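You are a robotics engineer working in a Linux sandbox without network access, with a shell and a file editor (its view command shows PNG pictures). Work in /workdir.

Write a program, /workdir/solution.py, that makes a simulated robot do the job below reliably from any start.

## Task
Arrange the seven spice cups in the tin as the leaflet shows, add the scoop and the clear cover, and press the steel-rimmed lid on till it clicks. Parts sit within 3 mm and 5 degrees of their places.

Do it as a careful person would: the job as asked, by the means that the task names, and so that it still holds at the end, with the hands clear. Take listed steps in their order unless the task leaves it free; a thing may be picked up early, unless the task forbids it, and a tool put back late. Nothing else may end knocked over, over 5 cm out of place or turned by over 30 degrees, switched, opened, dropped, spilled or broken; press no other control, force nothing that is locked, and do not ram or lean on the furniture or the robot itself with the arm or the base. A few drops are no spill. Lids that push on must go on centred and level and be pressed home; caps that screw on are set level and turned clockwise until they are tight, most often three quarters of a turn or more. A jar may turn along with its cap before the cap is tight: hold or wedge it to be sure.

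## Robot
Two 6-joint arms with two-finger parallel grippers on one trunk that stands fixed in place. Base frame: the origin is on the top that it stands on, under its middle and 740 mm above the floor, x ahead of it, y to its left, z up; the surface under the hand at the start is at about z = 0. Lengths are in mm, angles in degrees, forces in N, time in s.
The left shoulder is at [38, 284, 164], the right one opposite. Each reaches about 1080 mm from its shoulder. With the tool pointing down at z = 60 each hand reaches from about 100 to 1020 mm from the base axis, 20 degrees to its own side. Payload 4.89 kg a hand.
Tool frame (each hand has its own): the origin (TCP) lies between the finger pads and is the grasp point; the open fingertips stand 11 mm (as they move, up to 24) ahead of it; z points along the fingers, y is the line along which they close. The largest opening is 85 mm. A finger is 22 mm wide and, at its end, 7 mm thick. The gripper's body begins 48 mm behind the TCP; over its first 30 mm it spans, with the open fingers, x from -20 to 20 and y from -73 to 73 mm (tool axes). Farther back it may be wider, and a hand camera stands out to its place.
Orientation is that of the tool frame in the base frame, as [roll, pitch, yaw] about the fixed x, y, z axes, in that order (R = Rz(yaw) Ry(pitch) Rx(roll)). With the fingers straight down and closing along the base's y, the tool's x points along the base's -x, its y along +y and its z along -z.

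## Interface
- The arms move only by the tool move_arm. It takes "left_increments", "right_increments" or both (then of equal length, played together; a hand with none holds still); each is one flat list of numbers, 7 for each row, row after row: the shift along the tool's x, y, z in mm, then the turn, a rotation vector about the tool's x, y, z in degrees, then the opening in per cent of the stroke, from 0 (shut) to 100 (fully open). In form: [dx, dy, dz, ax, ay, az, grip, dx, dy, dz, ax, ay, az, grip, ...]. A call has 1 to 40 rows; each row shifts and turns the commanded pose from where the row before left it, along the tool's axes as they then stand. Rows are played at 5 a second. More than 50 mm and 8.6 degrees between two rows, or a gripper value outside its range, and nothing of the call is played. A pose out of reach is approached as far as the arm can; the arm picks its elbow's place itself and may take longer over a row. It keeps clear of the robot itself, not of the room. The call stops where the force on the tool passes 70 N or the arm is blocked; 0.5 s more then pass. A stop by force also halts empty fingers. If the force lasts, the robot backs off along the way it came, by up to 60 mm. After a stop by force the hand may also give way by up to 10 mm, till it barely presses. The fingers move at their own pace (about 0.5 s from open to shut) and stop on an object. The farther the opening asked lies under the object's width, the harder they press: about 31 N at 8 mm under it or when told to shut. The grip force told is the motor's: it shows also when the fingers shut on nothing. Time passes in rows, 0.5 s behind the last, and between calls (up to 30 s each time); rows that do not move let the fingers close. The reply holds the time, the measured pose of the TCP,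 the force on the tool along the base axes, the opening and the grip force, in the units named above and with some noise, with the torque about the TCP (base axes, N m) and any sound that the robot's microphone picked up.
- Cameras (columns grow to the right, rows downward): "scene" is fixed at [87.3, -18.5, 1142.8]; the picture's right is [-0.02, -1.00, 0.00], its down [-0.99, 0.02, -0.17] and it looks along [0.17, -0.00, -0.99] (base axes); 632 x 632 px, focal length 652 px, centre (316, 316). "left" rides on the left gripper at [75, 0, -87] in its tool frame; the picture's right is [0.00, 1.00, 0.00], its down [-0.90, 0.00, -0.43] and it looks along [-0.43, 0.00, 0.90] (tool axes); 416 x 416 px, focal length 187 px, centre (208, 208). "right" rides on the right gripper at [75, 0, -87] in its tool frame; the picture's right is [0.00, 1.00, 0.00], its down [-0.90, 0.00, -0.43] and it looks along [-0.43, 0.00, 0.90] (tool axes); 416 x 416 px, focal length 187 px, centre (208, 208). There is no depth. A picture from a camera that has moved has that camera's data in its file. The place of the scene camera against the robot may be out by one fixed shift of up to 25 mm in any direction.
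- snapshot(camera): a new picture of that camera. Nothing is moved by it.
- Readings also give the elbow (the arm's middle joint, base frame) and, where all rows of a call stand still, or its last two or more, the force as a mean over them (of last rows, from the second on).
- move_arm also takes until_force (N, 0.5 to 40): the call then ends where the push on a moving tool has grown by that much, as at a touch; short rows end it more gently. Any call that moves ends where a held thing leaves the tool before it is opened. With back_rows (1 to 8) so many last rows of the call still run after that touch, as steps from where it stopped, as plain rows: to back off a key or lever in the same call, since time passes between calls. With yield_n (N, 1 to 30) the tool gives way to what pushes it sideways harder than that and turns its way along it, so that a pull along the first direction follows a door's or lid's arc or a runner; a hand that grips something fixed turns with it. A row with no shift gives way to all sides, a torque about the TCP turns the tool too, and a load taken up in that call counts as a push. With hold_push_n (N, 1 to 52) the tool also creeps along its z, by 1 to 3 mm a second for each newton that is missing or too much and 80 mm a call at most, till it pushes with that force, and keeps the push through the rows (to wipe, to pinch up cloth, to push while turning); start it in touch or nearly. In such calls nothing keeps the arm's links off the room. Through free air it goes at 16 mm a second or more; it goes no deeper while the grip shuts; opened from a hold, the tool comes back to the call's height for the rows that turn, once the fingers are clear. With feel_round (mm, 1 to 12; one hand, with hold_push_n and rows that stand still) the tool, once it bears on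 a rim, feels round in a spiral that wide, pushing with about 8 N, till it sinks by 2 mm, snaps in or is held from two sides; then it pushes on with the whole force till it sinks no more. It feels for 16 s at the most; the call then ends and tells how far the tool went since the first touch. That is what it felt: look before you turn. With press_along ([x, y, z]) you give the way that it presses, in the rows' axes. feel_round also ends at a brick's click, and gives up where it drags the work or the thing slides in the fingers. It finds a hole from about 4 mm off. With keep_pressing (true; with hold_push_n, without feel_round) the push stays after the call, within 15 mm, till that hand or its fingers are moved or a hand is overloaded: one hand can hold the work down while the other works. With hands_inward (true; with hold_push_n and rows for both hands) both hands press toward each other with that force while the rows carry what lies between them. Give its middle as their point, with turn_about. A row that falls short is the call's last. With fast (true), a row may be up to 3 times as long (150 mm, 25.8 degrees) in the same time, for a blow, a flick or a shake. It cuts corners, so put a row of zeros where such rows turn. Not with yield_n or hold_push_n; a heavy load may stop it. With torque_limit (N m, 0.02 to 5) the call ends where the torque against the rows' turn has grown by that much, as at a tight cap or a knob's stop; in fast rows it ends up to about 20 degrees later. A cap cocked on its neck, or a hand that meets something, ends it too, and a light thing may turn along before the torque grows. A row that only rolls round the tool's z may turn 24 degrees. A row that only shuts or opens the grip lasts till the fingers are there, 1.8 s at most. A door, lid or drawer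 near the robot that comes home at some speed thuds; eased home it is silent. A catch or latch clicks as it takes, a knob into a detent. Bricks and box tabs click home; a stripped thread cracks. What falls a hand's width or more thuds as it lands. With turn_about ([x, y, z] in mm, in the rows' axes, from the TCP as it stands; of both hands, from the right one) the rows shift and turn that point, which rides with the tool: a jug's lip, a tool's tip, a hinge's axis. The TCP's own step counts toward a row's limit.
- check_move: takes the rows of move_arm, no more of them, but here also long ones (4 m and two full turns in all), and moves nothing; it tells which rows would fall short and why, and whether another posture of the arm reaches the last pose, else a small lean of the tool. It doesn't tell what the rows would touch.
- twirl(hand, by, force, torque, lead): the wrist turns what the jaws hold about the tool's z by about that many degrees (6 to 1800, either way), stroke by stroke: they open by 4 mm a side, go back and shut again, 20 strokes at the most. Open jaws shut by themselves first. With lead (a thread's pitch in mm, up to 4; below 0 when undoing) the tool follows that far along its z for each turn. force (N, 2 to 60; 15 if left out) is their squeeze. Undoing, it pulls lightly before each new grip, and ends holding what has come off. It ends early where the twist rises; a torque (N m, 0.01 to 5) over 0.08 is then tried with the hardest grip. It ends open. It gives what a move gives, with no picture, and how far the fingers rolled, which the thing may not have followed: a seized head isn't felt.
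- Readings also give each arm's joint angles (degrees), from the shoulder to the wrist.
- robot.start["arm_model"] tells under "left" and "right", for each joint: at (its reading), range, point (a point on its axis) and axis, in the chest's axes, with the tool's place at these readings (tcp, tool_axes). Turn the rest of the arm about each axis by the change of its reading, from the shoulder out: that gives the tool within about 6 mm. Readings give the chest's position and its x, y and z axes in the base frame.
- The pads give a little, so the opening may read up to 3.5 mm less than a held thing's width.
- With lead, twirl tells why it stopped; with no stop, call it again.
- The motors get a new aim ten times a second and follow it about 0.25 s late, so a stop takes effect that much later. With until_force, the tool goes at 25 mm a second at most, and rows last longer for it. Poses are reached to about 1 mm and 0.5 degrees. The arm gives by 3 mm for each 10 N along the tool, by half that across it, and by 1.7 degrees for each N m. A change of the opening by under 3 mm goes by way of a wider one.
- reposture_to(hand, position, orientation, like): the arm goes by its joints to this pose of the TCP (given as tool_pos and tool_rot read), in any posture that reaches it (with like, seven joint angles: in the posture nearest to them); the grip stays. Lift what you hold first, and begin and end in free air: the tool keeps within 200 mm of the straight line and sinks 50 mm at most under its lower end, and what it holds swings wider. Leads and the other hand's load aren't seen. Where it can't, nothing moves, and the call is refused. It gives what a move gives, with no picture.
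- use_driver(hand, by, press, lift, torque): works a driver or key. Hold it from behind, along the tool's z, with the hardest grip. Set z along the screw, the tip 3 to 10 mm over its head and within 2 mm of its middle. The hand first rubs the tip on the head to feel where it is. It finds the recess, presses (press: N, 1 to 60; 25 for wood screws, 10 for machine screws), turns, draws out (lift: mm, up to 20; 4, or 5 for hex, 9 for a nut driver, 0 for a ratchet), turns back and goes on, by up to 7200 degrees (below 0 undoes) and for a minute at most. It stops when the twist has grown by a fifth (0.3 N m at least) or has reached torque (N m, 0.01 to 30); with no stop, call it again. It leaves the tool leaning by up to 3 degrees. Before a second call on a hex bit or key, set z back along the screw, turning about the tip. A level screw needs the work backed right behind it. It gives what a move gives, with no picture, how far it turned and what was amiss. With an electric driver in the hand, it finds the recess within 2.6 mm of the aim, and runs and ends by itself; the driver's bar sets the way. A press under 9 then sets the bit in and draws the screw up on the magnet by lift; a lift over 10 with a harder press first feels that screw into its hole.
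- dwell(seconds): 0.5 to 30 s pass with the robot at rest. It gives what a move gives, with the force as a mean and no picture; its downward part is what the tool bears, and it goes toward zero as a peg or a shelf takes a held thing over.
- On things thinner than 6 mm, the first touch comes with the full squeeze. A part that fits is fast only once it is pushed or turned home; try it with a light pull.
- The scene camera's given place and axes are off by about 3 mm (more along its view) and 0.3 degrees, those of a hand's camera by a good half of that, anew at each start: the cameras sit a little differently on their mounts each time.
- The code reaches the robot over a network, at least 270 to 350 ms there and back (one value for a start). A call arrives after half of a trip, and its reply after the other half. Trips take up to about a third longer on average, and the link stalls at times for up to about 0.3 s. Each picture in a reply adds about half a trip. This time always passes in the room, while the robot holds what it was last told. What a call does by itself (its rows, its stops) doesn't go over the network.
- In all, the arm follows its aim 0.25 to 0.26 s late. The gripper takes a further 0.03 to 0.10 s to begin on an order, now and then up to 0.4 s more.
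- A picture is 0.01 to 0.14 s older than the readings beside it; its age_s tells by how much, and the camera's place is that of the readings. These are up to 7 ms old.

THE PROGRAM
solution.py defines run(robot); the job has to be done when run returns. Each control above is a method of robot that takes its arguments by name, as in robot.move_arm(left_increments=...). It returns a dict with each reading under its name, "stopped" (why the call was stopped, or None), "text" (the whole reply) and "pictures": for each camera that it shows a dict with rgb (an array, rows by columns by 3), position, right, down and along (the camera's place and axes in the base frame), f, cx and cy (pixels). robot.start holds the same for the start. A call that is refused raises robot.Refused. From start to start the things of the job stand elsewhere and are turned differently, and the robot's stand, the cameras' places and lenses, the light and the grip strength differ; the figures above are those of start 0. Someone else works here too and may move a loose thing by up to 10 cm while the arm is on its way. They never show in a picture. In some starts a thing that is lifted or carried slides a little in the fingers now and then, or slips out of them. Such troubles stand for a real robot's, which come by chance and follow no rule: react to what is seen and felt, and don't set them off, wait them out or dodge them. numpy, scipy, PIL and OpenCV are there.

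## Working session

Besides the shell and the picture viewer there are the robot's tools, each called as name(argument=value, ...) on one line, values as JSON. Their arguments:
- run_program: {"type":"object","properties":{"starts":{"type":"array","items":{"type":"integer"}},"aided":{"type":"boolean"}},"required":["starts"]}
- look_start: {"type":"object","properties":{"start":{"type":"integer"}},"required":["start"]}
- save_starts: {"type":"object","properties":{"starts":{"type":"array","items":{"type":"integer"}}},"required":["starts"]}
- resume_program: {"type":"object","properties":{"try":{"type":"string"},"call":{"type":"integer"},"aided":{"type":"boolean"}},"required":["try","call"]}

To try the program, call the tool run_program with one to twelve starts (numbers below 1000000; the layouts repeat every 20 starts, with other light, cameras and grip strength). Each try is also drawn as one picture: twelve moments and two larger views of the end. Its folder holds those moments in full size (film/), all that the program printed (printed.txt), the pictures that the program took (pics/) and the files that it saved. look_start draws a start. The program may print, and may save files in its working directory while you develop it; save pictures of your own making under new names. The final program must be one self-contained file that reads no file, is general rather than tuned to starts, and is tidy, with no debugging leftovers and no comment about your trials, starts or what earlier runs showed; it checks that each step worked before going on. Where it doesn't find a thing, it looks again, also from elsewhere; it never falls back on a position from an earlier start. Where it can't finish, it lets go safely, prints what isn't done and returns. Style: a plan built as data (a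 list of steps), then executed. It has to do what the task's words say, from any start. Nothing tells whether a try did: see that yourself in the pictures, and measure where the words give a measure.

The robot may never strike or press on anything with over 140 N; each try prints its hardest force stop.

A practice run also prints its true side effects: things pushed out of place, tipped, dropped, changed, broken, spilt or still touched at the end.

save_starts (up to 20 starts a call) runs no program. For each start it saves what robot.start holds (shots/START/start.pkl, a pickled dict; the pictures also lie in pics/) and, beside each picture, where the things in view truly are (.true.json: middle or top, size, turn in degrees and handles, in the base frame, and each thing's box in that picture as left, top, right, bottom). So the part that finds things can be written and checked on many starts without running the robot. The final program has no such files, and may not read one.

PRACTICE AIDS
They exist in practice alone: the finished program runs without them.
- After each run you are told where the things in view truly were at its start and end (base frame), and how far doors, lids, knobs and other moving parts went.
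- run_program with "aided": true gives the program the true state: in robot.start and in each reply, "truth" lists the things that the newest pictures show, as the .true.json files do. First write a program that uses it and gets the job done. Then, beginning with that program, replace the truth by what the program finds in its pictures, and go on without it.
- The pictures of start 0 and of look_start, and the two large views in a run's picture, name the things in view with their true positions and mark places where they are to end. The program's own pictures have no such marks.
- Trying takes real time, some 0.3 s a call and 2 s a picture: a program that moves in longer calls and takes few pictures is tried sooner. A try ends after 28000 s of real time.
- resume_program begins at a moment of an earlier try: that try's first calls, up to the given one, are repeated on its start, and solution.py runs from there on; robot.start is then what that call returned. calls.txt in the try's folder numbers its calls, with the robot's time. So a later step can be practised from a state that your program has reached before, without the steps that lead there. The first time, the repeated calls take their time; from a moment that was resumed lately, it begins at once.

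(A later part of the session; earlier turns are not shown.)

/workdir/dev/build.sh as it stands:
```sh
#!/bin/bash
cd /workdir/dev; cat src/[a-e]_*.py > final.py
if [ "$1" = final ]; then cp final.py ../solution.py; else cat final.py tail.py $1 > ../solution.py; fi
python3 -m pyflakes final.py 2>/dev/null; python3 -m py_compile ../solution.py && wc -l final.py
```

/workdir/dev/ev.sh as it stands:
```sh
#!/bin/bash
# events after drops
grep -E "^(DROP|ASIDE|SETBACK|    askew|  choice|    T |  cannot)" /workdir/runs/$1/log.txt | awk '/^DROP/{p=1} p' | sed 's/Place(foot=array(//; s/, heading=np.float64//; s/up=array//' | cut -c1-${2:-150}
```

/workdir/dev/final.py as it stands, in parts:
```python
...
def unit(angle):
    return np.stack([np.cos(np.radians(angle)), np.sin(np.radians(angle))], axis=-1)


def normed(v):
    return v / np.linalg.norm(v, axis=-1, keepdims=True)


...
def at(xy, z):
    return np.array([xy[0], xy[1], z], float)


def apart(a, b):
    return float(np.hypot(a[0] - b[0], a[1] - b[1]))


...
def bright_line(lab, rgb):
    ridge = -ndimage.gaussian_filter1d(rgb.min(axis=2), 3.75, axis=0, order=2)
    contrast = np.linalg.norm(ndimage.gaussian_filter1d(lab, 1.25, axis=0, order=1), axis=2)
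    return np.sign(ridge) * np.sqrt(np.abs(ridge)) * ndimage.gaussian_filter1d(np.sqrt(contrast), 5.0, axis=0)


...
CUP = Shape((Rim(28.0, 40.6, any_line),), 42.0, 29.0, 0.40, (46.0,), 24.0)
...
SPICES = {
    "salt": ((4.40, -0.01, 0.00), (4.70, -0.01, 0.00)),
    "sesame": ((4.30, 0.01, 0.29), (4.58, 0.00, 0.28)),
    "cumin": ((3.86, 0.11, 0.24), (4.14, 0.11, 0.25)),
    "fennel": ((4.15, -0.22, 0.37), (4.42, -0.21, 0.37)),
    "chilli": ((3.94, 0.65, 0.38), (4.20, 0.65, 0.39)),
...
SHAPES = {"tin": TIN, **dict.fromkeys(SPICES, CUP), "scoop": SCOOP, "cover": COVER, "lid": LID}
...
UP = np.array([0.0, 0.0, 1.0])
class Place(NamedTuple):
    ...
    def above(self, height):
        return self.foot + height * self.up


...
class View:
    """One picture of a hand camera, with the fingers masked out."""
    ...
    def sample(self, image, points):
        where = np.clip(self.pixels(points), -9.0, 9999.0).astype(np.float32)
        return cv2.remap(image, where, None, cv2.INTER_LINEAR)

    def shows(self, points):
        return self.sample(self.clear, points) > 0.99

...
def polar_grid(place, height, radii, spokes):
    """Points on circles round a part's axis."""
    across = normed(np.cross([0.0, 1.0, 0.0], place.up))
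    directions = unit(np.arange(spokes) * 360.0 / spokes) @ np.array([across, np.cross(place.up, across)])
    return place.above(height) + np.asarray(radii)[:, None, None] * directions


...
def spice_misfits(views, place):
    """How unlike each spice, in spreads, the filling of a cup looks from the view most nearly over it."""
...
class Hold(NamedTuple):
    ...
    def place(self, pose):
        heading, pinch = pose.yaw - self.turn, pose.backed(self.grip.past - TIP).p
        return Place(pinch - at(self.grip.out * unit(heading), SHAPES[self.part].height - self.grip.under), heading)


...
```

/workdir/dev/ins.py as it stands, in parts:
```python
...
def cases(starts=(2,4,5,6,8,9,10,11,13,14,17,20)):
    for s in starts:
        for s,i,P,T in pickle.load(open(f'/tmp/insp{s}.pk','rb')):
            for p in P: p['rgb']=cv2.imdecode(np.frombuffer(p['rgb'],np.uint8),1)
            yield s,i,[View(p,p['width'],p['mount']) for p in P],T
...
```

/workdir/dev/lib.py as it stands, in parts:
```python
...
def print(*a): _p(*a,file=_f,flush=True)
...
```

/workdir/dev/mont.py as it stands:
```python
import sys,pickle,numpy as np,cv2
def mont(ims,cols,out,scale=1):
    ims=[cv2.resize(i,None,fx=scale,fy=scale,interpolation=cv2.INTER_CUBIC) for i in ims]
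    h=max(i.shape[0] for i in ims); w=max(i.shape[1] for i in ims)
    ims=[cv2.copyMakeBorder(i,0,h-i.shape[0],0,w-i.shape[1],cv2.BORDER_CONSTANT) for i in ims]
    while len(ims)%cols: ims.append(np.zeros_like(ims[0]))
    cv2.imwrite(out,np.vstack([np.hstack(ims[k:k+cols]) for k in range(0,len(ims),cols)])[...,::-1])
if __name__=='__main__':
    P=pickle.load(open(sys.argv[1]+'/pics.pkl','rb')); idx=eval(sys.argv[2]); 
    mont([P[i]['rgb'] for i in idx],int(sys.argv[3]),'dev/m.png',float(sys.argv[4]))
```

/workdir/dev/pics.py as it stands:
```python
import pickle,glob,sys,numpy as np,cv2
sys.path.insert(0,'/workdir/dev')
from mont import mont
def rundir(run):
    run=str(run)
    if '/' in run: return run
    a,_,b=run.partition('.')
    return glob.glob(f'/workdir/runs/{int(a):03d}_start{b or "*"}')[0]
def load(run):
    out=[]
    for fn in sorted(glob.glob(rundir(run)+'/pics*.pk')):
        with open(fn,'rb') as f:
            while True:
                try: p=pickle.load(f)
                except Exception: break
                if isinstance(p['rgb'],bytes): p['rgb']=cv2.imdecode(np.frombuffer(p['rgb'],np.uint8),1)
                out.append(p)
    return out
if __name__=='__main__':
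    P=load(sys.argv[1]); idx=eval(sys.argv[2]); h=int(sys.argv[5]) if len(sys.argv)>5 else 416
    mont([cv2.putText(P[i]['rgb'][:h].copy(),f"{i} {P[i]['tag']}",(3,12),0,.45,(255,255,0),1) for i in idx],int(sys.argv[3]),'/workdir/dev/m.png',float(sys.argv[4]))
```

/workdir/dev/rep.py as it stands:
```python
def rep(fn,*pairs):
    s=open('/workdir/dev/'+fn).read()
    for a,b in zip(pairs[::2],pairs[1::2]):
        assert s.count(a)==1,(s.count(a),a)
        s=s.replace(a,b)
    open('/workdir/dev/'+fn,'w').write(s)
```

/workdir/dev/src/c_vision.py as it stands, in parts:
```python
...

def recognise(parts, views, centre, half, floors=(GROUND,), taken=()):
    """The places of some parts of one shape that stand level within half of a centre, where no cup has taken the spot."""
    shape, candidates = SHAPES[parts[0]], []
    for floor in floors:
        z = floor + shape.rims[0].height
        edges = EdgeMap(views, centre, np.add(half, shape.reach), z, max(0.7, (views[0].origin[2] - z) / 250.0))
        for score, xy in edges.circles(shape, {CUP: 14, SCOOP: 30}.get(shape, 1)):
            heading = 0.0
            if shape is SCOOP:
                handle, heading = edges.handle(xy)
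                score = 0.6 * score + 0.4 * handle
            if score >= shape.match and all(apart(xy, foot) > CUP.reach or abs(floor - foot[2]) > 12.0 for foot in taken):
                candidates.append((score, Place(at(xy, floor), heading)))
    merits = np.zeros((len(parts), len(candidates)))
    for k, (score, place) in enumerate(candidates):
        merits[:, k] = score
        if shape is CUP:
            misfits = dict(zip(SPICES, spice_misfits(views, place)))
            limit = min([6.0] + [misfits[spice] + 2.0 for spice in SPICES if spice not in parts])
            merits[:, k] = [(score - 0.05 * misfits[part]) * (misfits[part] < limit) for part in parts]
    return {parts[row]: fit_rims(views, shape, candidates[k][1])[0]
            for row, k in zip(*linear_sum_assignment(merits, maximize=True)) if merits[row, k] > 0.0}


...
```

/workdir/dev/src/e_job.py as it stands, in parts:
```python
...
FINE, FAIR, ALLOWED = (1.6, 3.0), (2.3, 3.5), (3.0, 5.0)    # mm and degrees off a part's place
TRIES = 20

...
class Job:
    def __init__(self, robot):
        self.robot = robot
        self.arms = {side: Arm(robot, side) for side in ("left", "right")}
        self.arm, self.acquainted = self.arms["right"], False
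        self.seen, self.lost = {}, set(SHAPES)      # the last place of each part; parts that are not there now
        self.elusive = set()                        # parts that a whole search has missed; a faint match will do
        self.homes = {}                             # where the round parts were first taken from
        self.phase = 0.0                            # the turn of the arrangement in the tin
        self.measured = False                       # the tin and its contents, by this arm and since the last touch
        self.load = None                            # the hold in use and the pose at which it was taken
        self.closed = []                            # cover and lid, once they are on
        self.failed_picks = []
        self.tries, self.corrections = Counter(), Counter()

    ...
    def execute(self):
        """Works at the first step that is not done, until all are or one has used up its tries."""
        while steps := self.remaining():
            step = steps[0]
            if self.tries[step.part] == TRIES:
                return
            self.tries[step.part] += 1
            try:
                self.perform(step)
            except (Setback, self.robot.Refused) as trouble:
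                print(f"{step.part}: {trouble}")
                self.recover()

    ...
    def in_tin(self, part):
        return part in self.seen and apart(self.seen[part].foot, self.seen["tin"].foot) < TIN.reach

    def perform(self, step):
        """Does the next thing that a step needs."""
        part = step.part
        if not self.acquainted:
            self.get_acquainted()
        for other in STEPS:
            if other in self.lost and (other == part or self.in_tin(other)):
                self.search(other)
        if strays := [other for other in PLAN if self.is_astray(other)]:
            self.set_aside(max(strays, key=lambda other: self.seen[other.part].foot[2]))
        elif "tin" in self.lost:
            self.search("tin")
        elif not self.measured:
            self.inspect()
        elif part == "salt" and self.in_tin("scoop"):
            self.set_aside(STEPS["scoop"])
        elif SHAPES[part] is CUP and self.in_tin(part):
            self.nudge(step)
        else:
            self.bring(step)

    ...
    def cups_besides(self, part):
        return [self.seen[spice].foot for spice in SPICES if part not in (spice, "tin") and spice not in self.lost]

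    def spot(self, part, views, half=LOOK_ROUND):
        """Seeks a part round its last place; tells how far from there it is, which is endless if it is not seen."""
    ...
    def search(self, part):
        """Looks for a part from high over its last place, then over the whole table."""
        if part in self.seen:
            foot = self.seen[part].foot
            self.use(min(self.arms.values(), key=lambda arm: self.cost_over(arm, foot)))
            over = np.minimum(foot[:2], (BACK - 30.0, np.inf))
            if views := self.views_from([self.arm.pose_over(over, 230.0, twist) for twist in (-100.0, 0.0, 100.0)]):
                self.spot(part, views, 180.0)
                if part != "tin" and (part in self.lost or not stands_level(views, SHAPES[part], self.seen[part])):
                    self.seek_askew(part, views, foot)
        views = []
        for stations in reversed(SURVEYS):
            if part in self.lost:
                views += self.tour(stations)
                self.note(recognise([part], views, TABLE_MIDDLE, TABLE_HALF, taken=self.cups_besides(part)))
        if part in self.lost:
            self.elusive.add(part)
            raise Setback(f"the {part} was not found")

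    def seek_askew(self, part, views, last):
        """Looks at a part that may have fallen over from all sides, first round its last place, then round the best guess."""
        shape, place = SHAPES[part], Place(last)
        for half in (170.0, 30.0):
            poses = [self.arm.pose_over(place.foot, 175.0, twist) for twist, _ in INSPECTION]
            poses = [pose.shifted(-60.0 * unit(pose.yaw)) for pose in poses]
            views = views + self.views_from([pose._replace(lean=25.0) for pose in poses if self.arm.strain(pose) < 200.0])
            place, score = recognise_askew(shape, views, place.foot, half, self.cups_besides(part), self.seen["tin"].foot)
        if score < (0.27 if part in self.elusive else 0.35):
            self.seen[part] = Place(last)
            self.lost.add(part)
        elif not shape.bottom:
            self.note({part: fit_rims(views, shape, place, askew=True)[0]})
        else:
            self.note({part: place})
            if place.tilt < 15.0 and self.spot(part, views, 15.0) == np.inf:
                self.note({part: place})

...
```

```bash
cd /workdir/dev; ./ev.sh 038_start104 | grep -A40 "DROP mustard" | cut -c1-160; echo; ./ev.sh 038_start108 | grep -A50 "DROP cumin" | cut -c1-160
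```

```text
DROP mustard seed 21
SETBACK it is no longer in the fingers
    T salt cup [368.0, -120.0, 25.0] 88.0 0
    T mustard seed cup [419.0, -146.0, 33.0] 162.0 90
    askew 6 170.0 score 0.37 tilt 91 75 [ 413.4 -166.2   32.6] | mustard seed cup [ 0.   0.  -0.9] 90 30s
    askew 9 30.0 score 0.36 tilt 91 74 [ 413.1 -165.6   32.1] | mustard seed cup [-0.   0.6 -1.3] 90 20s
ASIDE mustard seed [ 413.1, -165.6,   32.1]), heading=162.53030897314073, ([ 0.3,  1. , -0. ]))
  choice left [  0.   90.    0.  253.9 240. ]
    T mustard seed cup [459.0, 153.0, 33.0] 150.0 90
    askew 6 170.0 score 0.53 tilt 89 61 [448.2 135.8  32.6] | mustard seed cup [-0.7  1.2 -0.1] 90 18s
    askew 9 30.0 score 0.54 tilt 90 60 [448.  135.6  32.4] | mustard seed cup [-0.5  0.8 -0.6] 90 14s
ASIDE mustard seed [448. , 135.6,  32.4]), heading=150.25993610146773, ([0.5, 0.9, 0. ]))
  choice left [  0.  180.  -90.   60.1  90. ]
    T mustard seed cup [456.0, 151.0, 25.0] -104.0 180
    askew 6 170.0 score 0.59 tilt 1 58 [455.1 150.8   3.9] | mustard seed cup [-0.8  0.  -0.1] 180 17s
    askew 9 30.0 score 0.57 tilt 2 -43 [454.9 151.7   3.5] | mustard seed cup [-0.6  0.2 -0.5] 180 14s
ASIDE mustard seed [454.9, 151.7,   3.5]), heading=132.66138084213557, ([ 0., -0.,  1.]))
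  choice left [  0.  180.    0.  137.3 150. ]
    T mustard seed cup [455.0, 156.0, 25.0] -92.0 180
    askew 6 170.0 score 0.57 tilt 2 -9 [454.2 156.5   3.6] | mustard seed cup [-0.   0.4 -0.4] 180 15s
    askew 9 30.0 score 0.57 tilt 1 -51 [454.4 156.6   3.9] | mustard seed cup [-0.5  0.4 -0.1] 180 15s
ASIDE mustard seed [454.4, 156.6,   3.9]), heading=-145.58888452099652, ([ 0., -0.,  1.]))
  choice left [  0.  180.    0.  129.1 150. ]
    T mustard seed cup [457.0, 156.0, 25.0] -71.0 180
    askew 6 170.0 score 0.58 tilt 1 113 [456.8 155.5   4.4] | mustard seed cup [-0.4 -0.   0.4] 180 15s
    askew 9 30.0 score 0.56 tilt 1 142 [456.9 155.7   3.9] | mustard seed cup [-0.5 -0.  -0.1] 180 13s
ASIDE mustard seed [456.9, 155.7,   3.9]), heading=-157.84414724608524, ([-0.,  0.,  1.]))
  choice left [  0. 180.   0. 142. 150.]
    T mustard seed cup [454.0, 156.0, 25.0] -67.0 180
    askew 6 170.0 score 0.57 tilt 1 -15 [453.3 156.8   3.9] | mustard seed cup [-0.4  0.8 -0.1] 180 13s
    askew 9 30.0 score 0.56 tilt 2 -8 [452.2 156.8   3.9] | mustard seed cup [-1.2  0.8 -0.1] 180 11s
ASIDE mustard seed [452.2, 156.8,   3.9]), heading=-112.89039080082253, ([ 0., -0.,  1.]))
  choice left [  0.  180.    0.  172.2 150. ]
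    T mustard seed cup [456.0, 155.0, 25.0] -89.0 180
    askew 6 170.0 score 0.58 tilt 1 -42 [455.2 156.2   4. ] | mustard seed cup [-0.6  1.  -0. ] 180 19s
    askew 9 30.0 score 0.57 tilt 1 101 [455.3 155.1   4.2] | mustard seed cup [-0.7  0.5  0.2] 180 13s
ASIDE mustard seed [455.3, 155.1,   4.2]), heading=-12.37627675138546, ([-0.,  0.,  1.]))
  choice left [  0.  180.    0.  100.8 150. ]
    T mustard seed cup [453.0, 157.0, 25.0] -40.0 180
    askew 6 170.0 score 0.58 tilt 2 -49 [452.2 157.7   3.8] | mustard seed cup [-0.3  0.2 -0.2] 180 19s
    askew 9 30.0 score 0.57 tilt 2 -51 [452.3 158.    4.1] | mustard seed cup [-0.2  0.5  0.1] 180 12s

DROP cumin 30
SETBACK it is no longer in the fingers
    T cumin cup [366.0, -5.0, 37.0] 25.0 67
    askew 7 170.0 score 0.33 tilt 71 -43 [351.4   9.1  29.8] | cumin cup [-0.2  0.5 -0.2] 67 23s
    askew 11 30.0 score 0.31 tilt 71 -43 [351.7   9.4  30.2] | cumin cup [ 0.2  0.7 -0.1] 67 19s
SETBACK the cumin was not found
    askew 7 170.0 score 0.33 tilt 71 -44 [352.1   9.5  30. ] | cumin cup [ 0.3  0.6 -0.2] 67 22s
    askew 11 30.0 score 0.31 tilt 109 136 [379.5 -17.2  42.5] | cumin cup [-0.9  1.6 -1.2] 67 20s
ASIDE cumin [379.5, -17.2,  42.5]), heading=-134.21641674640097, ([-0.7,  0.7, -0.3]))
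  choice right [  0.   90.    0.  316.1 300. ]
SETBACK the fingers did not close on it
    T round spice tin [425.0, -63.0, 36.0] -93.0 0
    T salt cup [435.0, -73.0, 25.0] 86.0 0
    T cumin cup [392.0, -24.0, 25.0] -5.0 0
    T sesame cup [372.0, -91.0, 25.0] 50.0 0
    askew 7 170.0 score 0.52 tilt 2 114 [435.3 -74.7   4.8] | salt cup [-0.1 -0.9  0.8] 0 21s
    askew 10 30.0 score 0.53 tilt 1 163 [435.6 -73.8   5.1] | salt cup [ 0.1 -0.7  1.1] 0 13s
ASIDE cumin [435.6, -73.8,   5.1]), heading=-99.88242218087512, ([-0.,  0.,  1.]))
  choice right [ 26.4  90.    0.  353.4 300. ]
    T salt cup [448.0, 126.0, 25.0] 32.0 0
    askew 6 170.0 score 0.61 tilt 2 -123 [448.2 127.    4.6] | salt cup [-0.2  0.5  0.6] 0 15s
    askew 9 30.0 score 0.61 tilt 1 28 [446.9 125.9   4.8] | salt cup [-0.7  0.1  0.8] 0 11s
ASIDE cumin [446.9, 125.9,   4.8]), heading=165.6124518612925, ([0., 0., 1.]))
  choice right [  0.  180.    0.  207.9 210. ]
    askew 6 170.0 score 0.62 tilt 1 -125 [448.5 127.1   5.4] | salt cup [-0.7 -0.2  1.4] 0 25s
    askew 9 30.0 score 0.62 tilt 1 -27 [448.1 126.9   5.1] | salt cup [-0.6 -0.3  1.1] 0 12s
ASIDE cumin [448.1, 126.9,   5.1]), heading=-91.14647490156065, ([ 0., -0.,  1.]))
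  choice right [  0.  180.    0.  242.5 210. ]
    askew 6 170.0 score 0.62 tilt 1 -139 [448.1 127.6   5.4] | salt cup [-0.1  0.4  1.4] 0 21s
    askew 9 30.0 score 0.62 tilt 1 -128 [448.  127.5   4.5] | salt cup [-0.2  0.3  0.5] 0 14s
ASIDE cumin [448. , 127.5,   4.5]), heading=-86.10046897217588, ([-0., -0.,  1.]))
  choice right [   0.   180.     0.  -128.1  210. ]
    askew 6 170.0 score 0.60 tilt 1 -84 [449.1 127.4   4.4] | salt cup [ 0.2 -0.1  0.4] 0 22s
    askew 9 30.0 score 0.61 tilt 2 55 [448.6 126.3   4.9] | salt cup [-0.1 -0.2  0.9] 0 15s
ASIDE cumin [448.6, 126.3,   4.9]), heading=141.61577306906153, ([0., 0., 1.]))
  choice right [  0.  180.    0.  235.4 210. ]
    askew 6 170.0 score 0.62 tilt 1 -22 [448.9 127.1   4.7] | salt cup [-0.9 -0.   0.7] 0 19s
    askew 9 30.0 score 0.61 tilt 1 -124 [449.5 127.1   5. ] | salt cup [-0.7 -0.2  1. ] 0 13s
ASIDE cumin [449.5, 127.1,   5. ]), heading=-133.66576275270205, ([-0., -0.,  1.]))
  choice right [   0.  180.    0. -124.  210.]
    T salt cup [448.0, 126.0, 25.0] -76.0 0
    askew 6 170.0 score 0.61 tilt 1 -175 [447.7 125.9   3.5] | salt cup [-0.5 -0.1 -0.5] 0 17s
    askew 9 30.0 score 0.61 tilt 1 43 [446.7 125.8   3.8] | salt cup [-0.9  0.2 -0.2] 0 12s
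ASIDE cumin [446.7, 125.8,   3.8]), heading=115.34872375422734, ([0., 0., 1.]))
  choice right [  0.  180.    0.  223.1 210. ]
    T salt cup [449.0, 128.0, 25.0] -89.0 0
    askew 6 170.0 score 0.60 tilt 1 -3 [448.4 128.1   4.6] | salt cup [-0.3  0.1  0.6] 0 15s
    askew 9 30.0 score 0.60 tilt 1 11 [448.4 127.8   4.7] | salt cup [-0.2 -0.1  0.7] 0 11s
ASIDE cumin [448.4, 127.8,   4.7]), heading=-66.09965344782532, ([0., 0., 1.]))
  choice right [  0.  180.    0.  191.1 210. ]
    askew 6 170.0 score 0.61 tilt 1 2 [447.  127.2   4.5] | salt cup [-0.6  0.2  0.5] 0 21s
```

```bash
cd /workdir/dev; grep -n "askew\|pic .*mustard" ../runs/038_start104/log.txt | sed -n '1,60p' | cut -c1-120 | grep -v inspect | head -40
```

```text
421:  pic 76 views_from seek_askew chilli
423:  pic 77 views_from seek_askew chilli
425:  pic 78 views_from seek_askew chilli
426:    askew 6 170.0 score 0.40 tilt 62 42 [435.2 -36.2  23.4] | chilli cup [ 2.  -0.8 -0.6] 59 20s
428:  pic 79 views_from seek_askew chilli
430:  pic 80 views_from seek_askew chilli
432:  pic 81 views_from seek_askew chilli
433:    askew 9 30.0 score 0.41 tilt 62 42 [435.  -36.2  24. ] | chilli cup [ 1.8 -0.9 -0.1] 59 13s
566:  pic 104 approach pick mustard seed
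570:  pic 105 approach pick mustard seed
595:  pic 106 views_from search mustard seed
597:  pic 107 views_from search mustard seed
599:  pic 108 views_from search mustard seed
602:  pic 109 views_from seek_askew mustard seed
604:  pic 110 views_from seek_askew mustard seed
606:  pic 111 views_from seek_askew mustard seed
607:    askew 6 170.0 score 0.37 tilt 91 75 [ 413.4 -166.2   32.6] | mustard seed cup [ 0.   0.  -0.9] 90 30s
609:  pic 112 views_from seek_askew mustard seed
611:  pic 113 views_from seek_askew mustard seed
613:  pic 114 views_from seek_askew mustard seed
614:    askew 9 30.0 score 0.36 tilt 91 74 [ 413.1 -165.6   32.1] | mustard seed cup [-0.   0.6 -1.3] 90 20s
635:  pic 115 views_from search mustard seed
637:  pic 116 views_from search mustard seed
639:  pic 117 views_from search mustard seed
642:  pic 118 views_from seek_askew mustard seed
644:  pic 119 views_from seek_askew mustard seed
646:  pic 120 views_from seek_askew mustard seed
647:    askew 6 170.0 score 0.53 tilt 89 61 [448.2 135.8  32.6] | mustard seed cup [-0.7  1.2 -0.1] 90 18s
649:  pic 121 views_from seek_askew mustard seed
651:  pic 122 views_from seek_askew mustard seed
653:  pic 123 views_from seek_askew mustard seed
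654:    askew 9 30.0 score 0.54 tilt 90 60 [448.  135.6  32.4] | mustard seed cup [-0.5  0.8 -0.6] 90 14s
675:  pic 124 views_from search mustard seed
677:  pic 125 views_from search mustard seed
679:  pic 126 views_from search mustard seed
682:  pic 127 views_from seek_askew mustard seed
684:  pic 128 views_from seek_askew mustard seed
686:  pic 129 views_from seek_askew mustard seed
687:    askew 6 170.0 score 0.59 tilt 1 58 [455.1 150.8   3.9] | mustard seed cup [-0.8  0.  -0.1] 180 17s
689:  pic 130 views_from seek_askew mustard seed
```

```bash
cd /workdir/dev; sed -n 615,634p ../runs/038_start104/log.txt | cut -c1-170;  sed -n 655,674p ../runs/038_start104/log.txt | cut -c1-170; python3 pics.py 38.104 "[106,107,108,112,115,116,117,121,122,123,124,127]" 4 1.0 300
```

```text
    see mustard seed [ 413.1 -165.6   32.1] tilt 91 74 err [ -5.9 -19.6  38.1]
ASIDE mustard seed Place(foot=array([ 413.1, -165.6,   32.1]), heading=162.53030897314073, up=array([ 0.3,  1. , -0. ]))
  choice left [  0.   90.    0.  253.9 240. ]
  m 1084.7 l 22  [ 419.1 -146.7  148.8] -15.5 w 56.9 F [-0.7, 0.4, -0.1] 
  m 1085.7 l 1 {'until_force': 4.0} [ 420.  -146.   148.9] -16.0 w 56.9 F [-0.1, -0.6, -0.6] 
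  m 1090.7 l 21 {'until_force': 4.0} [ 419.4 -145.4   89. ] -16.0 w 56.9 F [-0.2, 0.0, 0.4] 
  m 1093.1 l 8 {'until_force': 4.0} [ 419.1 -145.1   67.1] -16.0 w 56.9 F [-0.9, 0.9, 0.2] 
  m 1094.7 l 3  [ 419.4 -145.5   68.1] -16.0 w 42.2 F [-0.1, 0.4, 1.9] 
  m 1096.4 l 5  [ 418.8 -144.6   87.1] -16.0 w 42.2 F [0.6, -0.5, -0.1] 
  m 1098.2 l 5  [ 419.3 -144.   144.2] -16.0 w 42.2 F [-0.3, -0.4, -0.7] 
  m 1102.1 l 14  [452.2 156.5 142.7] -29.8 w 42.2 F [0.4, -0.1, -1.1] 
  m 1106.5 l 18 {'until_force': 4.0} [452.6 155.4  90.9] -29.8 w 42.2 F [0.9, -0.2, -0.7] 
  m 1109.3 l 13 {'until_force': 4.0} [453.6 156.3  68.3] -29.8 w 42.2 F [-0.2, -0.3, 1.1] stopped in row 10 (left hand): TOUCH's lin
  m 1110.7 l 3  [453.6 156.3  68.2] -29.8 w 42.2 F [1.0, 0.0, 0.2] 
  m 1112.3 l 3  [453.6 156.3  68.2] -29.8 w 54.7 F [-0.9, -0.6, 0.1] 
  m 1114.1 l 5  [453.3 156.5  87.8] -29.8 w 54.7 F [0.9, -0.6, 0.0] 
  m 1116.1 l 6  [452.6 156.5 148.8] -29.8 w 54.7 F [-0.1, -0.7, -0.3] 
STEP mustard seed 3
  m 1120.7 l 16  [453.5 156.6 230. ] -117.8 w 0.1 F [-0.9, -0.3, -0.1] 
    T mustard seed cup [459.0, 153.0, 33.0] 150.0 90
    see mustard seed [448.  135.6  32.4] tilt 90 60 err [-11.  -17.4  35.4]
ASIDE mustard seed Place(foot=array([448. , 135.6,  32.4]), heading=150.25993610146773, up=array([0.5, 0.9, 0. ]))
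  choice left [  0.  180.  -90.   60.1  90. ]
  m 1207.9 l 34  [459.9 157.  138.7] -119.6 w 68.9 F [1.3, 0.4, 0.0] 
  m 1208.9 l 1 {'until_force': 4.0} [460.  157.  139.1] -119.5 w 68.9 F [-0.1, -0.8, 0.3] 
  m 1213.9 l 21 {'until_force': 4.0} [460.6 155.9  78.5] -119.5 w 68.9 F [0.1, 0.6, 0.4] 
  m 1217.3 l 13 {'until_force': 4.0} [460.5 156.3  42.5] -119.5 w 68.9 F [-0.2, -0.2, 0.2] 
  m 1218.8 l 3  [460.6 156.2  42.8] -119.5 w 58.1 F [0.0, 0.0, 0.6] 
  m 1220.6 l 5  [460.3 156.   61.4] -119.5 w 58.1 F [0.3, 0.2, 0.0] 
  m 1222.8 l 7  [459.4 157.4 145.6] -119.5 w 57.6 F [0.2, -1.0, -0.3] 
  m 1226.7 l 14  [454.6 146.6 116.2] -89.6 w 57.6 F [0.4, -0.5, -0.7] 
  m 1231.1 l 18 {'until_force': 4.0} [454.1 146.7  62.3] -89.6 w 57.6 F [0.5, -0.6, -0.3] 
  m 1233.7 l 13 {'until_force': 4.0} [454.7 147.9  42.2] -89.5 w 57.6 F [0.1, 1.2, -1.3] stopped in row 9 (left hand): TOUCH's line
  m 1235.1 l 3  [455.  147.3  42.1] -89.5 w 57.6 F [0.1, -0.2, -0.5] 
  m 1236.7 l 3  [455.  147.3  42. ] -89.5 w 68.9 F [-0.3, -0.2, 0.0] 
  m 1238.5 l 5  [453.8 147.2  61.7] -89.5 w 68.9 F [0.2, 1.0, 0.0] 
  m 1240.8 l 8  [453.9 147.4 149.9] -89.6 w 68.9 F [-0.5, 1.1, 0.8] 
STEP mustard seed 4
  m 1245.7 l 16  [453.8 156.2 230.3] -117.6 w 0.1 F [0.2, 0.4, -0.4] 
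    T mustard seed cup [456.0, 151.0, 25.0] -104.0 180
```

View /workdir/dev/m.png

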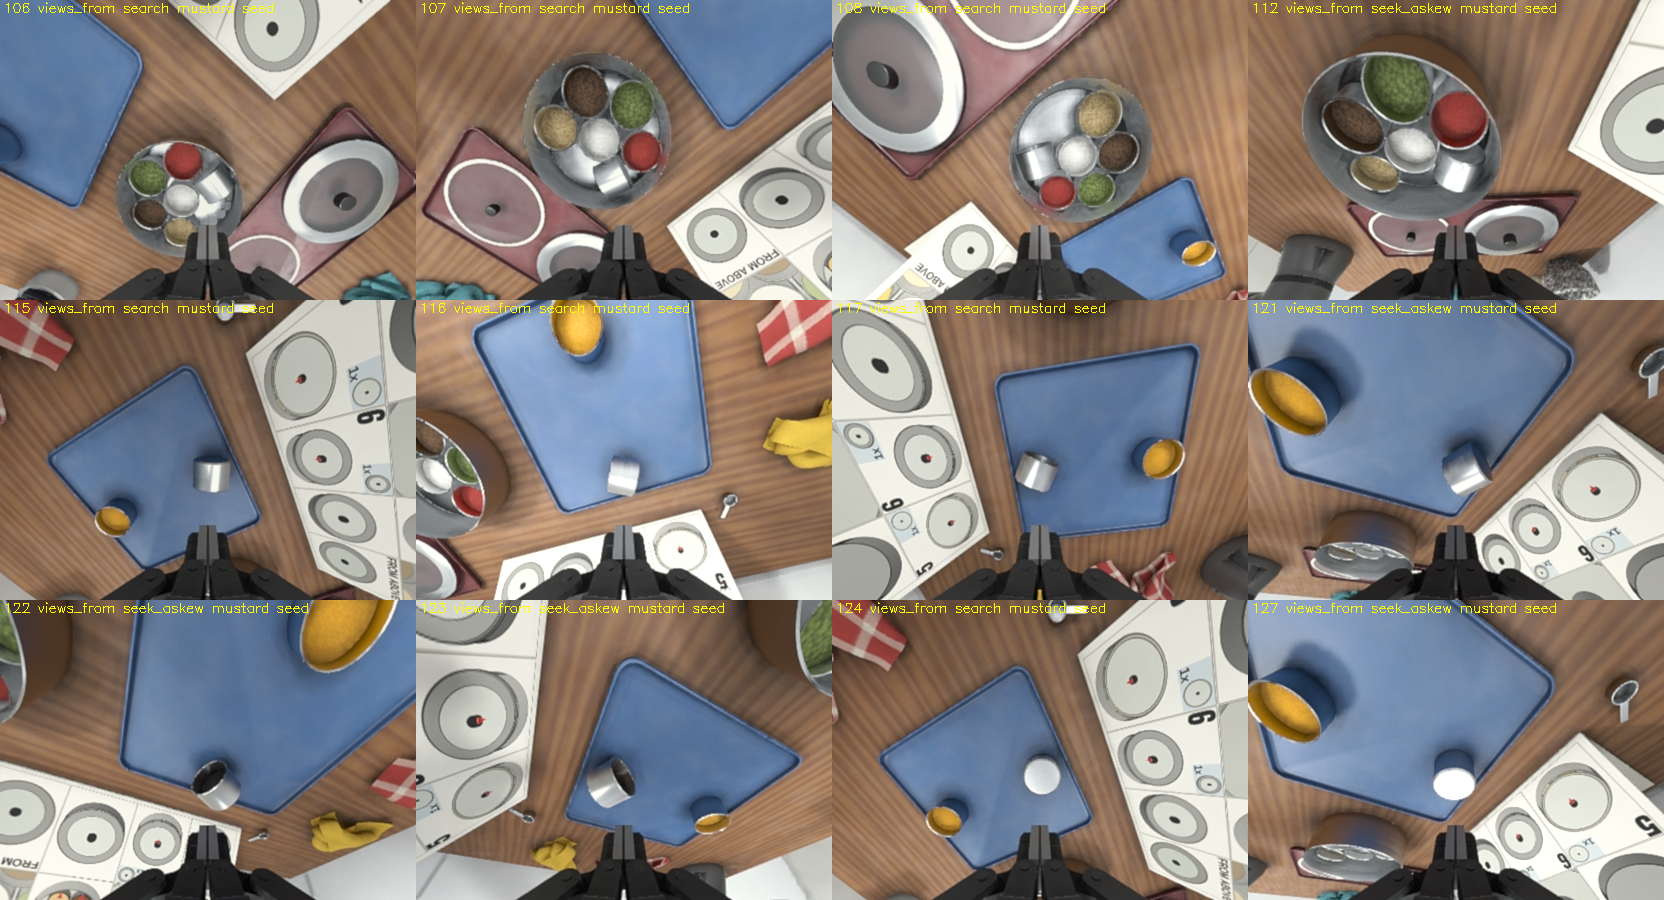

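```bash
cd /workdir/dev; cat > ly1.py <<'EOF'
import sys,glob,re,pickle; sys.path.insert(0,'/workdir/dev')
from pics import load
from final import *
out=[]
for d in sorted(glob.glob('/workdir/runs/0*')):
    try: L=open(d+'/log.txt').read()
    except Exception: continue
    if 'askew' not in L: continue
    last=None; lines=L.split('\n'); cases=[]
    for k,l in enumerate(lines):
        m=re.match(r'  pic (\d+) (.*)',l)
        if m: last=int(m[1])
        m=re.match(r'    askew (\d+) 30.0 score (\S+) tilt (\d+) (-?\d+) \[(.*?)\] \| (.*) cup \[(.*?)\] (\d+)',l)
        if m and 45<int(m[8])<135: cases.append((last,m))
    if not cases: continue
    P=load(d); seen=[]
    for last,m in cases:
        foot=np.array(m[5].split(),float); t,b=float(m[3]),float(m[4]); up=at(np.sin(np.radians(t))*unit(b),np.cos(np.radians(t)))
        if np.abs(np.array(m[7].split(),float)).max()>6 or any(np.linalg.norm(foot-s)<6 for s in seen): continue
        seen.append(foot); n=int(m[1])
        out.append(dict(run=d[-12:],part=m[6],foot=foot,up=up,tilt=int(m[8]),pics=P[last-n+1:last+1],score=float(m[2])))
        print(d[-12:],m[6],n,t,m[8],m[2])
pickle.dump(out,open('lying.pk','wb')); print(len(out))
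EOF
python3 ly1.py
```

```text
037_start101 cumin 11 90.0 90 0.34
037_start101 fennel 9 74.0 72 0.43
037_start101 chilli 11 89.0 90 0.42
037_start104 cumin 11 90.0 90 0.47
037_start104 turmeric 11 68.0 70 0.36
037_start105 sesame 11 88.0 87 0.36
037_start107 sesame 11 89.0 90 0.49
037_start107 sesame 11 88.0 90 0.48
037_start107 sesame 11 89.0 90 0.50
037_start108 salt 9 55.0 57 0.40
038_start104 chilli 9 62.0 59 0.41
038_start104 mustard seed 9 91.0 90 0.36
038_start104 mustard seed 9 90.0 90 0.54
038_start108 cumin 11 71.0 67 0.31
038_start108 cumin 11 109.0 67 0.31
15
```

```bash
cd /workdir/dev; cat > ly2.py <<'EOF'
import sys,pickle; sys.path.insert(0,'/workdir/dev')
from final import *
from mont import mont
np.set_printoptions(suppress=True,precision=2,linewidth=200)
C=pickle.load(open('lying.pk','rb')); tiles=[]
for k,c in enumerate(C):
    V=[View(p,p['width'],p['mount']) for p in c['pics']]; pl=Place(c['foot'],0.,c['up']); fl=Place(pl.above(42.),0.,-c['up'])
    res=[]
    for h in (pl,fl):
        face=[normed(v.origin-h.above(42.))@h.up if v.shows(polar_grid(h,42.,[10.,22.],24)).mean()>.9 else -1 for v in V]
        v=V[int(np.argmax(face))]
        g=np.linspace(-36,36,110); a=normed(np.cross(UP,h.up)); b=np.cross(h.up,a)
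        pts=h.above(42.)+g[None,:,None]*a-g[:,None,None]*b
        tiles.append(cv2.putText((v.sample(v.rgb,pts)*255).astype(np.uint8).copy(),f"{k} {max(face):.2f}",(1,10),0,.4,(255,255,0),1))
        sd=[]
        for v,f in zip(V,face):
            if f>.15:
                lab=v.sample(v.lab,polar_grid(h,42.,np.arange(4,22.,2),24)).reshape(-1,3); sd.append((f,np.linalg.norm(lab.std(0))))
        res.append(np.array(sd).T)
    print(k,c['run'],c['part'],c['tilt'],*[(r[1].round(0), round(float(r[0]@r[1]/r[0].sum()),1)) if len(r) else None for r in res])
mont(tiles,10,'m.png',1.4)
EOF
python3 ly2.py
```

```text
0 037_start101 cumin 90 (array([21., 20.]), 20.4) (array([ 2.,  9., 11.]), 8.7)
1 037_start101 fennel 72 (array([12.,  6.,  6.]), 6.8) (array([1., 1.]), 1.2)
2 037_start101 chilli 90 (array([7.]), 6.8) (array([3., 2., 2., 6., 2.]), 2.3)
3 037_start104 cumin 90 (array([11.,  9.]), 10.0) (array([7., 3., 1., 1.]), 2.1)
4 037_start104 turmeric 70 (array([12.,  9., 17., 21., 18., 23.]), 17.4) (array([19., 18.]), 18.6)
5 037_start105 sesame 87 (array([12., 18., 11., 23.]), 16.6) (array([ 1.,  8., 13., 11., 18.]), 10.9)
6 037_start107 sesame 90 (array([14., 12.,  7.,  7.]), 9.3) (array([2., 1., 1., 2., 2.]), 1.6)
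7 037_start107 sesame 90 (array([9., 7., 8., 9.]), 8.4) (array([3., 1., 2., 1., 2.]), 1.7)
8 037_start107 sesame 90 (array([12., 12.,  9., 12.]), 11.1) (array([4., 2., 2., 1., 2.]), 2.0)
9 037_start108 salt 57 (array([5., 7., 7., 5., 6., 5., 6.]), 6.0) None
10 038_start104 chilli 59 (array([6., 5., 6., 6.]), 5.6) None
11 038_start104 mustard seed 90 (array([ 3., 23., 23.]), 20.2) (array([21.,  4., 25.]), 20.8)
12 038_start104 mustard seed 90 (array([2., 6., 6.]), 4.9) (array([16.,  6.,  7.,  5.,  9.]), 7.5)
13 038_start108 cumin 67 (array([4., 3., 5., 4., 5.]), 4.4) (array([3., 4., 4.]), 3.6)
14 038_start108 cumin 67 (array([3., 4., 4.]), 3.3) (array([4., 3., 4., 3., 4.]), 3.5)
```

View /workdir/dev/m.png

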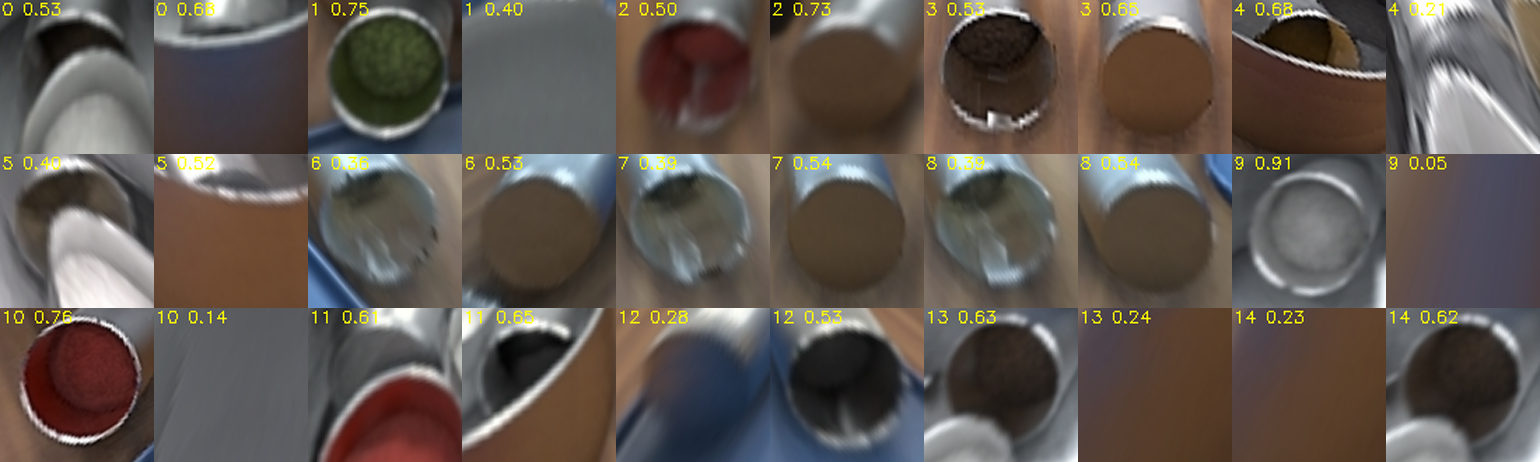

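```bash
cd /workdir/dev; cat > ly3.py <<'EOF'
import sys,pickle; sys.path.insert(0,'/workdir/dev')
from final import *
np.set_printoptions(suppress=True,precision=2,linewidth=200)
C=pickle.load(open('lying.pk','rb'))
def mouth(views,place):
    points=polar_grid(place,CUP.height-.5,np.arange(20.,36.,.2),48); total=weight=0.
    for view in views:
        facing=max(0.,normed(view.origin-place.above(CUP.height))@place.up)*view.shows(points).all()
        lower=points[40,:,2]<place.above(CUP.height)[2]+10
        line=bright_line(view.sample(view.lab,points),view.sample(view.rgb,points))[28:52].max(axis=0)
        total+=facing**2*np.median(line[lower]); weight+=facing**2
    return 100*total/(weight+.01)
for k,c in enumerate(C):
    V=[View(p,p['width'],p['mount']) for p in c['pics']]; pl=Place(c['foot'],0.,c['up']); fl=Place(pl.above(42.),0.,-c['up'])
    print(k,c['run'],c['part'],c['tilt'],round(mouth(V,pl),2),round(mouth(V,fl),2))
EOF
python3 ly3.py; grep -n -A22 "ASIDE cumin" ../runs/038_start108/log.txt | head -24 | cut -c1-170
```

```text
0 037_start101 cumin 90 0.58 0.39
1 037_start101 fennel 72 7.59 0.16
2 037_start101 chilli 90 1.34 0.35
3 037_start104 cumin 90 3.83 1.64
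4 037_start104 turmeric 70 1.41 2.21
5 037_start105 sesame 87 1.61 0.42
6 037_start107 sesame 90 1.32 0.82
7 037_start107 sesame 90 1.12 0.91
8 037_start107 sesame 90 0.93 0.66
9 037_start108 salt 57 3.22 0.06
10 038_start104 chilli 59 18.21 0.15
11 038_start104 mustard seed 90 0.82 0.39
12 038_start104 mustard seed 90 0.57 2.59
13 038_start108 cumin 67 2.69 0.17
14 038_start108 cumin 67 0.17 2.67
312:ASIDE cumin Place(foot=array([379.5, -17.2,  42.5]), heading=-134.21641674640097, up=array([-0.7,  0.7, -0.3]))
313-  choice right [  0.   90.    0.  316.1 300. ]
314-  m 671.5 r 22  [361.7   0.7 152.9] 46.1 w 57.4 F [-0.7, -0.5, -1.0] 
315-  m 672.6 r 1 {'until_force': 4.0} [360.6   1.1 153.4] 46.2 w 57.4 F [0.4, -0.2, 1.3] 
316-  m 677.6 r 21 {'until_force': 4.0} [360.1   1.6  91.3] 46.2 w 57.4 F [-1.2, -0.3, 0.5] 
317-  m 680.0 r 7 {'until_force': 4.0} [360.1   0.8  72. ] 46.2 w 57.4 F [-0.3, -1.2, 0.2] 
318-  m 682.3 r 3  [360.6   0.3  72.2] 46.1 w 3.4 F [0.7, -0.4, 1.4] 
319-  m 684.1 r 3  [360.5   1.   72. ] 46.0 w 57.6 F [0.1, -0.1, 1.0] 
320-SETBACK the fingers did not close on it
321-  m 686.0 r 5  [361.    0.6  93.1] 46.0 w 57.6 F [0.0, 0.7, 0.1] 
322-  m 687.8 r 5  [359.5   0.2 150.5] 46.0 w 57.6 F [0.3, -0.2, 1.0] 
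323-STEP cumin 4
324-  m 693.8 r 22  [378.  -16.5 229.5] -62.6 w 0.0 F [-0.4, 0.0, -0.5] 
325-    T round spice tin [425.0, -63.0, 36.0] -93.0 0
326-    T salt cup [435.0, -73.0, 25.0] 86.0 0
327-    T cumin cup [392.0, -24.0, 25.0] -5.0 0
328-    T sesame cup [372.0, -91.0, 25.0] 50.0 0
329-  pic 80 views_from search cumin
330-  m 700.0 r 22  [380.2 -17.  228.5] 37.0 w 0.0 F [0.1, -0.7, -1.1] 
331-  pic 81 views_from search cumin
332-  m 706.1 r 22  [379.7 -17.7 228.6] -222.9 w 0.0 F [-0.4, 0.2, -0.6] 
333-  pic 82 views_from search cumin
334-    rec 3 cumin MISSING rest 0.79
--
```

```bash
cd /workdir/dev; cat > ly3.py <<'EOF'
import sys,pickle; sys.path.insert(0,'/workdir/dev')
from final import *
np.set_printoptions(suppress=True,precision=1,linewidth=200)
C=pickle.load(open('lying.pk','rb'))
def mouth(views,place):
    points=polar_grid(place,CUP.height,np.arange(0.,24.,2.),24); total=weight=0.
    for view in views:
        facing=max(0.,normed(view.origin-place.above(CUP.height))@place.up)*view.shows(points).all()
        lab=view.sample(view.lab,points); L=np.log(lab[...,0]+16)
        f=np.array([L.std(),np.abs(np.diff(L,axis=0)).mean(),np.abs(np.diff(L,axis=1)).mean(),np.abs(np.diff(L,2,axis=1)).mean(),np.abs(np.diff(L,2,axis=0)).mean(),np.abs(np.diff(L,2,axis=0)).mean()+np.abs(np.diff(L,2,axis=1)).mean()])
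        total+=facing**4*f; weight+=facing**4
    return 100*total/(weight+.001)
for k,c in enumerate(C):
    V=[View(p,p['width'],p['mount']) for p in c['pics']]; pl=Place(c['foot'],0.,c['up']); fl=Place(pl.above(42.),0.,-c['up'])
    print(k,c['run'],c['part'],c['tilt'],mouth(V,pl)/(mouth(V,fl)+1e-3))
EOF
python3 ly3.py
```

```text
0 037_start101 cumin 90 [2.7 2.6 2.5 1.9 2.4 2.1]
1 037_start101 fennel 72 [ 7.  12.2 10.1 11.8 11.7 11.7]
2 037_start101 chilli 90 [3.1 4.2 5.2 6.1 3.5 4.8]
3 037_start104 cumin 90 [ 6.8  8.3 10.6 13.2 10.  11.6]
4 037_start104 turmeric 70 [1.5 1.8 2.  2.5 2.2 2.4]
5 037_start105 sesame 87 [2.3 1.9 1.7 1.5 1.7 1.6]
6 037_start107 sesame 90 [3.8 4.7 5.  6.1 4.5 5.3]
7 037_start107 sesame 90 [4.3 5.1 6.1 7.2 4.5 5.8]
8 037_start107 sesame 90 [3.6 3.6 5.1 5.7 3.3 4.4]
9 037_start108 salt 57 [706.3 798.3 441.  486.9 512.8 556.5]
10 038_start104 chilli 59 [33.9 37.2 30.7 30.7 33.8 32.4]
11 038_start104 mustard seed 90 [0.7 0.9 0.8 0.8 0.8 0.8]
12 038_start104 mustard seed 90 [0.4 0.3 0.3 0.2 0.3 0.2]
13 038_start108 cumin 67 [20.5 11.9 12.6 10.2  7.1  8.8]
14 038_start108 cumin 67 [0.1 0.1 0.1 0.1 0.1 0.1]
```

```bash
cd /workdir/dev; cat > ly4.py <<'EOF'
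import sys,pickle; sys.path.insert(0,'/workdir/dev')
from final import *
from pics import load
np.set_printoptions(suppress=True,precision=1,linewidth=200)
def rough(views,place):
    points=polar_grid(place,CUP.height,np.arange(2.,24.,2.),24); total=0;weight=1e-3
    for view in views:
        facing=max(0.,normed(view.origin-place.above(CUP.height))@place.up)**4*view.shows(points).all()
        total+=facing*np.abs(np.diff(np.log(view.sample(view.lab,points)[...,0]+16),axis=1)).mean(); weight+=facing
    return 100*total/weight
for run in ('38.104','38.108','37.107','36.113'):
    P=load(run); R={}
    for p in P:
        if not any(t in p['tag'] for t in('search','askew','tour')): continue
        v=None
        for s in SPICES:
            t=p['truth'].get(s+' cup')
            if not t or 3<t.get('tilt',0)<177: continue
            v=v or View(p,p['width'],p['mount']); pl=Place(np.r_[t['centre'][:2],t['centre'][2]-21])
            if normed(v.origin-pl.above(42))[2]<.8 or not v.shows(polar_grid(pl,42,[24.],24)).all(): continue
            R.setdefault((s,t.get('tilt',0)>90),[]).append((rough([v],pl),spice_misfits([v],pl)[0]))
    for k,r in R.items():
        if k[0]=='salt' or k[1]: print(run,k,len(r),np.percentile(r,[0,10,50,90,100],axis=0).T.ravel())
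EOF
python3 ly4.py
```

```text
38.104 ('salt', False) 15 [1.4 2.  3.2 3.8 3.9 0.1 0.4 0.6 1.2 1.5]
38.104 ('mustard seed', True) 45 [0.1 0.1 0.8 1.2 1.3 0.4 0.4 0.7 1.  1.1]
38.108 ('salt', False) 70 [0.7 1.1 1.3 2.7 3.6 0.2 0.3 0.4 0.6 1.8]
37.107 ('salt', False) 13 [1.6 1.7 2.7 4.3 4.6 0.2 0.3 0.6 0.8 0.9]
36.113 ('salt', False) 2 [0.8 1.  1.6 2.3 2.5 0.4 0.4 0.5 0.6 0.6]
```

```bash
cd /workdir/dev; cat > /tmp/e4.py <<'EOF'
import sys,re; sys.path.insert(0,'/workdir/dev')
from rep import rep
rep('src/c_vision.py',
'''def recognise(parts''','''def roughness(views, place):
    """How uneven the top of a cup looks, which tells its mouth from its polished bottom."""
    points, total, weight = polar_grid(place, CUP.height, np.arange(2.0, 24.0, 2.0), 24), 0.0, 1e-3
    for view in views:
        facing = max(0.0, normed(view.origin - place.above(CUP.height)) @ place.up) ** 4 * view.shows(points).all()
        total += facing * np.abs(np.diff(np.log(view.sample(view.lab, points)[..., 0] + 16.0))).mean()
        weight += facing
    return total / weight


def recognise(parts''')
rep('src/e_job.py',
'''                self.spot(part, views, 180.0)
''','''                if SHAPES[part] is CUP and self.in_tin(part):
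                    self.spot("tin", views)
                self.spot(part, views, 180.0)
''',
'''        shape, place = SHAPES[part], Place(last)
''','''        shape, place = SHAPES[part], Place(last)
        neighbours = [spice for spice in SPICES if spice != part and spice in self.seen and apart(self.seen[spice].foot, last) < 200.0]
        found = recognise(neighbours, views, last, 230.0) if neighbours else {}
        taken = self.cups_besides(part) + [neighbour.foot for neighbour in found.values()]
''',
'''half, self.cups_besides(part), self.seen["tin"].foot)
''','''half, taken, self.seen["tin"].foot)
        if shape is CUP and place.tilt > 75.0:
            place = max(place, Place(place.above(CUP.height), 0.0, -place.up), key=lambda end: roughness(views, end))
''',
'''        self.elusive = set()                        # parts that a whole search has missed; a faint match will do
''','',
'self.tries, self.corrections = Counter(), Counter()','self.tries, self.corrections, self.vain_searches = Counter(), Counter(), Counter()',
'self.elusive.add(part)','self.vain_searches[part] += 1',
'(0.27 if part in self.elusive else 0.35)','(0.27 if self.vain_searches[part] else 0.35)',
'if self.tries[step.part] == TRIES:','if self.tries[step.part] == TRIES or SEARCHES in self.vain_searches.values():',
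'TRIES = 20','TRIES, SEARCHES = 20, 5     # of one step; of the whole table for one part')
EOF
python3 /tmp/e4.py && ./build.sh; sed -n '/def search/,/def circle_tin/p' src/e_job.py
```

```text
1242 final.py
    def search(self, part):
        """Looks for a part from high over its last place, then over the whole table."""
        if part in self.seen:
            foot = self.seen[part].foot
            self.use(min(self.arms.values(), key=lambda arm: self.cost_over(arm, foot)))
            over = np.minimum(foot[:2], (BACK - 30.0, np.inf))
            if views := self.views_from([self.arm.pose_over(over, 230.0, twist) for twist in (-100.0, 0.0, 100.0)]):
                if SHAPES[part] is CUP and self.in_tin(part):
                    self.spot("tin", views)
                self.spot(part, views, 180.0)
                if part != "tin" and (part in self.lost or not stands_level(views, SHAPES[part], self.seen[part])):
                    self.seek_askew(part, views, foot)
        views = []
        for stations in reversed(SURVEYS):
            if part in self.lost:
                views += self.tour(stations)
                self.note(recognise([part], views, TABLE_MIDDLE, TABLE_HALF, taken=self.cups_besides(part)))
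        if part in self.lost:
            self.vain_searches[part] += 1
            raise Setback(f"the {part} was not found")

    def seek_askew(self, part, views, last):
        """Looks at a part that may have fallen over from all sides, first round its last place, then round the best guess."""
        shape, place = SHAPES[part], Place(last)
        neighbours = [spice for spice in SPICES if spice != part and spice in self.seen and apart(self.seen[spice].foot, last) < 200.0]
        found = recognise(neighbours, views, last, 230.0) if neighbours else {}
        taken = self.cups_besides(part) + [neighbour.foot for neighbour in found.values()]
        for half in (170.0, 30.0):
            poses = [self.arm.pose_over(place.foot, 175.0, twist) for twist, _ in INSPECTION]
            poses = [pose.shifted(-60.0 * unit(pose.yaw)) for pose in poses]
            views = views + self.views_from([pose._replace(lean=25.0) for pose in poses if self.arm.strain(pose) < 200.0])
            place, score = recognise_askew(shape, views, place.foot, half, taken, self.seen["tin"].foot)
        if shape is CUP and place.tilt > 75.0:
            place = max(place, Place(place.above(CUP.height), 0.0, -place.up), key=lambda end: roughness(views, end))
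        if score < (0.27 if self.vain_searches[part] else 0.35):
            self.seen[part] = Place(last)
            self.lost.add(part)
        elif not shape.bottom:
            self.note({part: fit_rims(views, shape, place, askew=True)[0]})
        else:
            self.note({part: place})
            if place.tilt < 15.0 and self.spot(part, views, 15.0) == np.inf:
                self.note({part: place})

    def circle_tin(self, stations):
```

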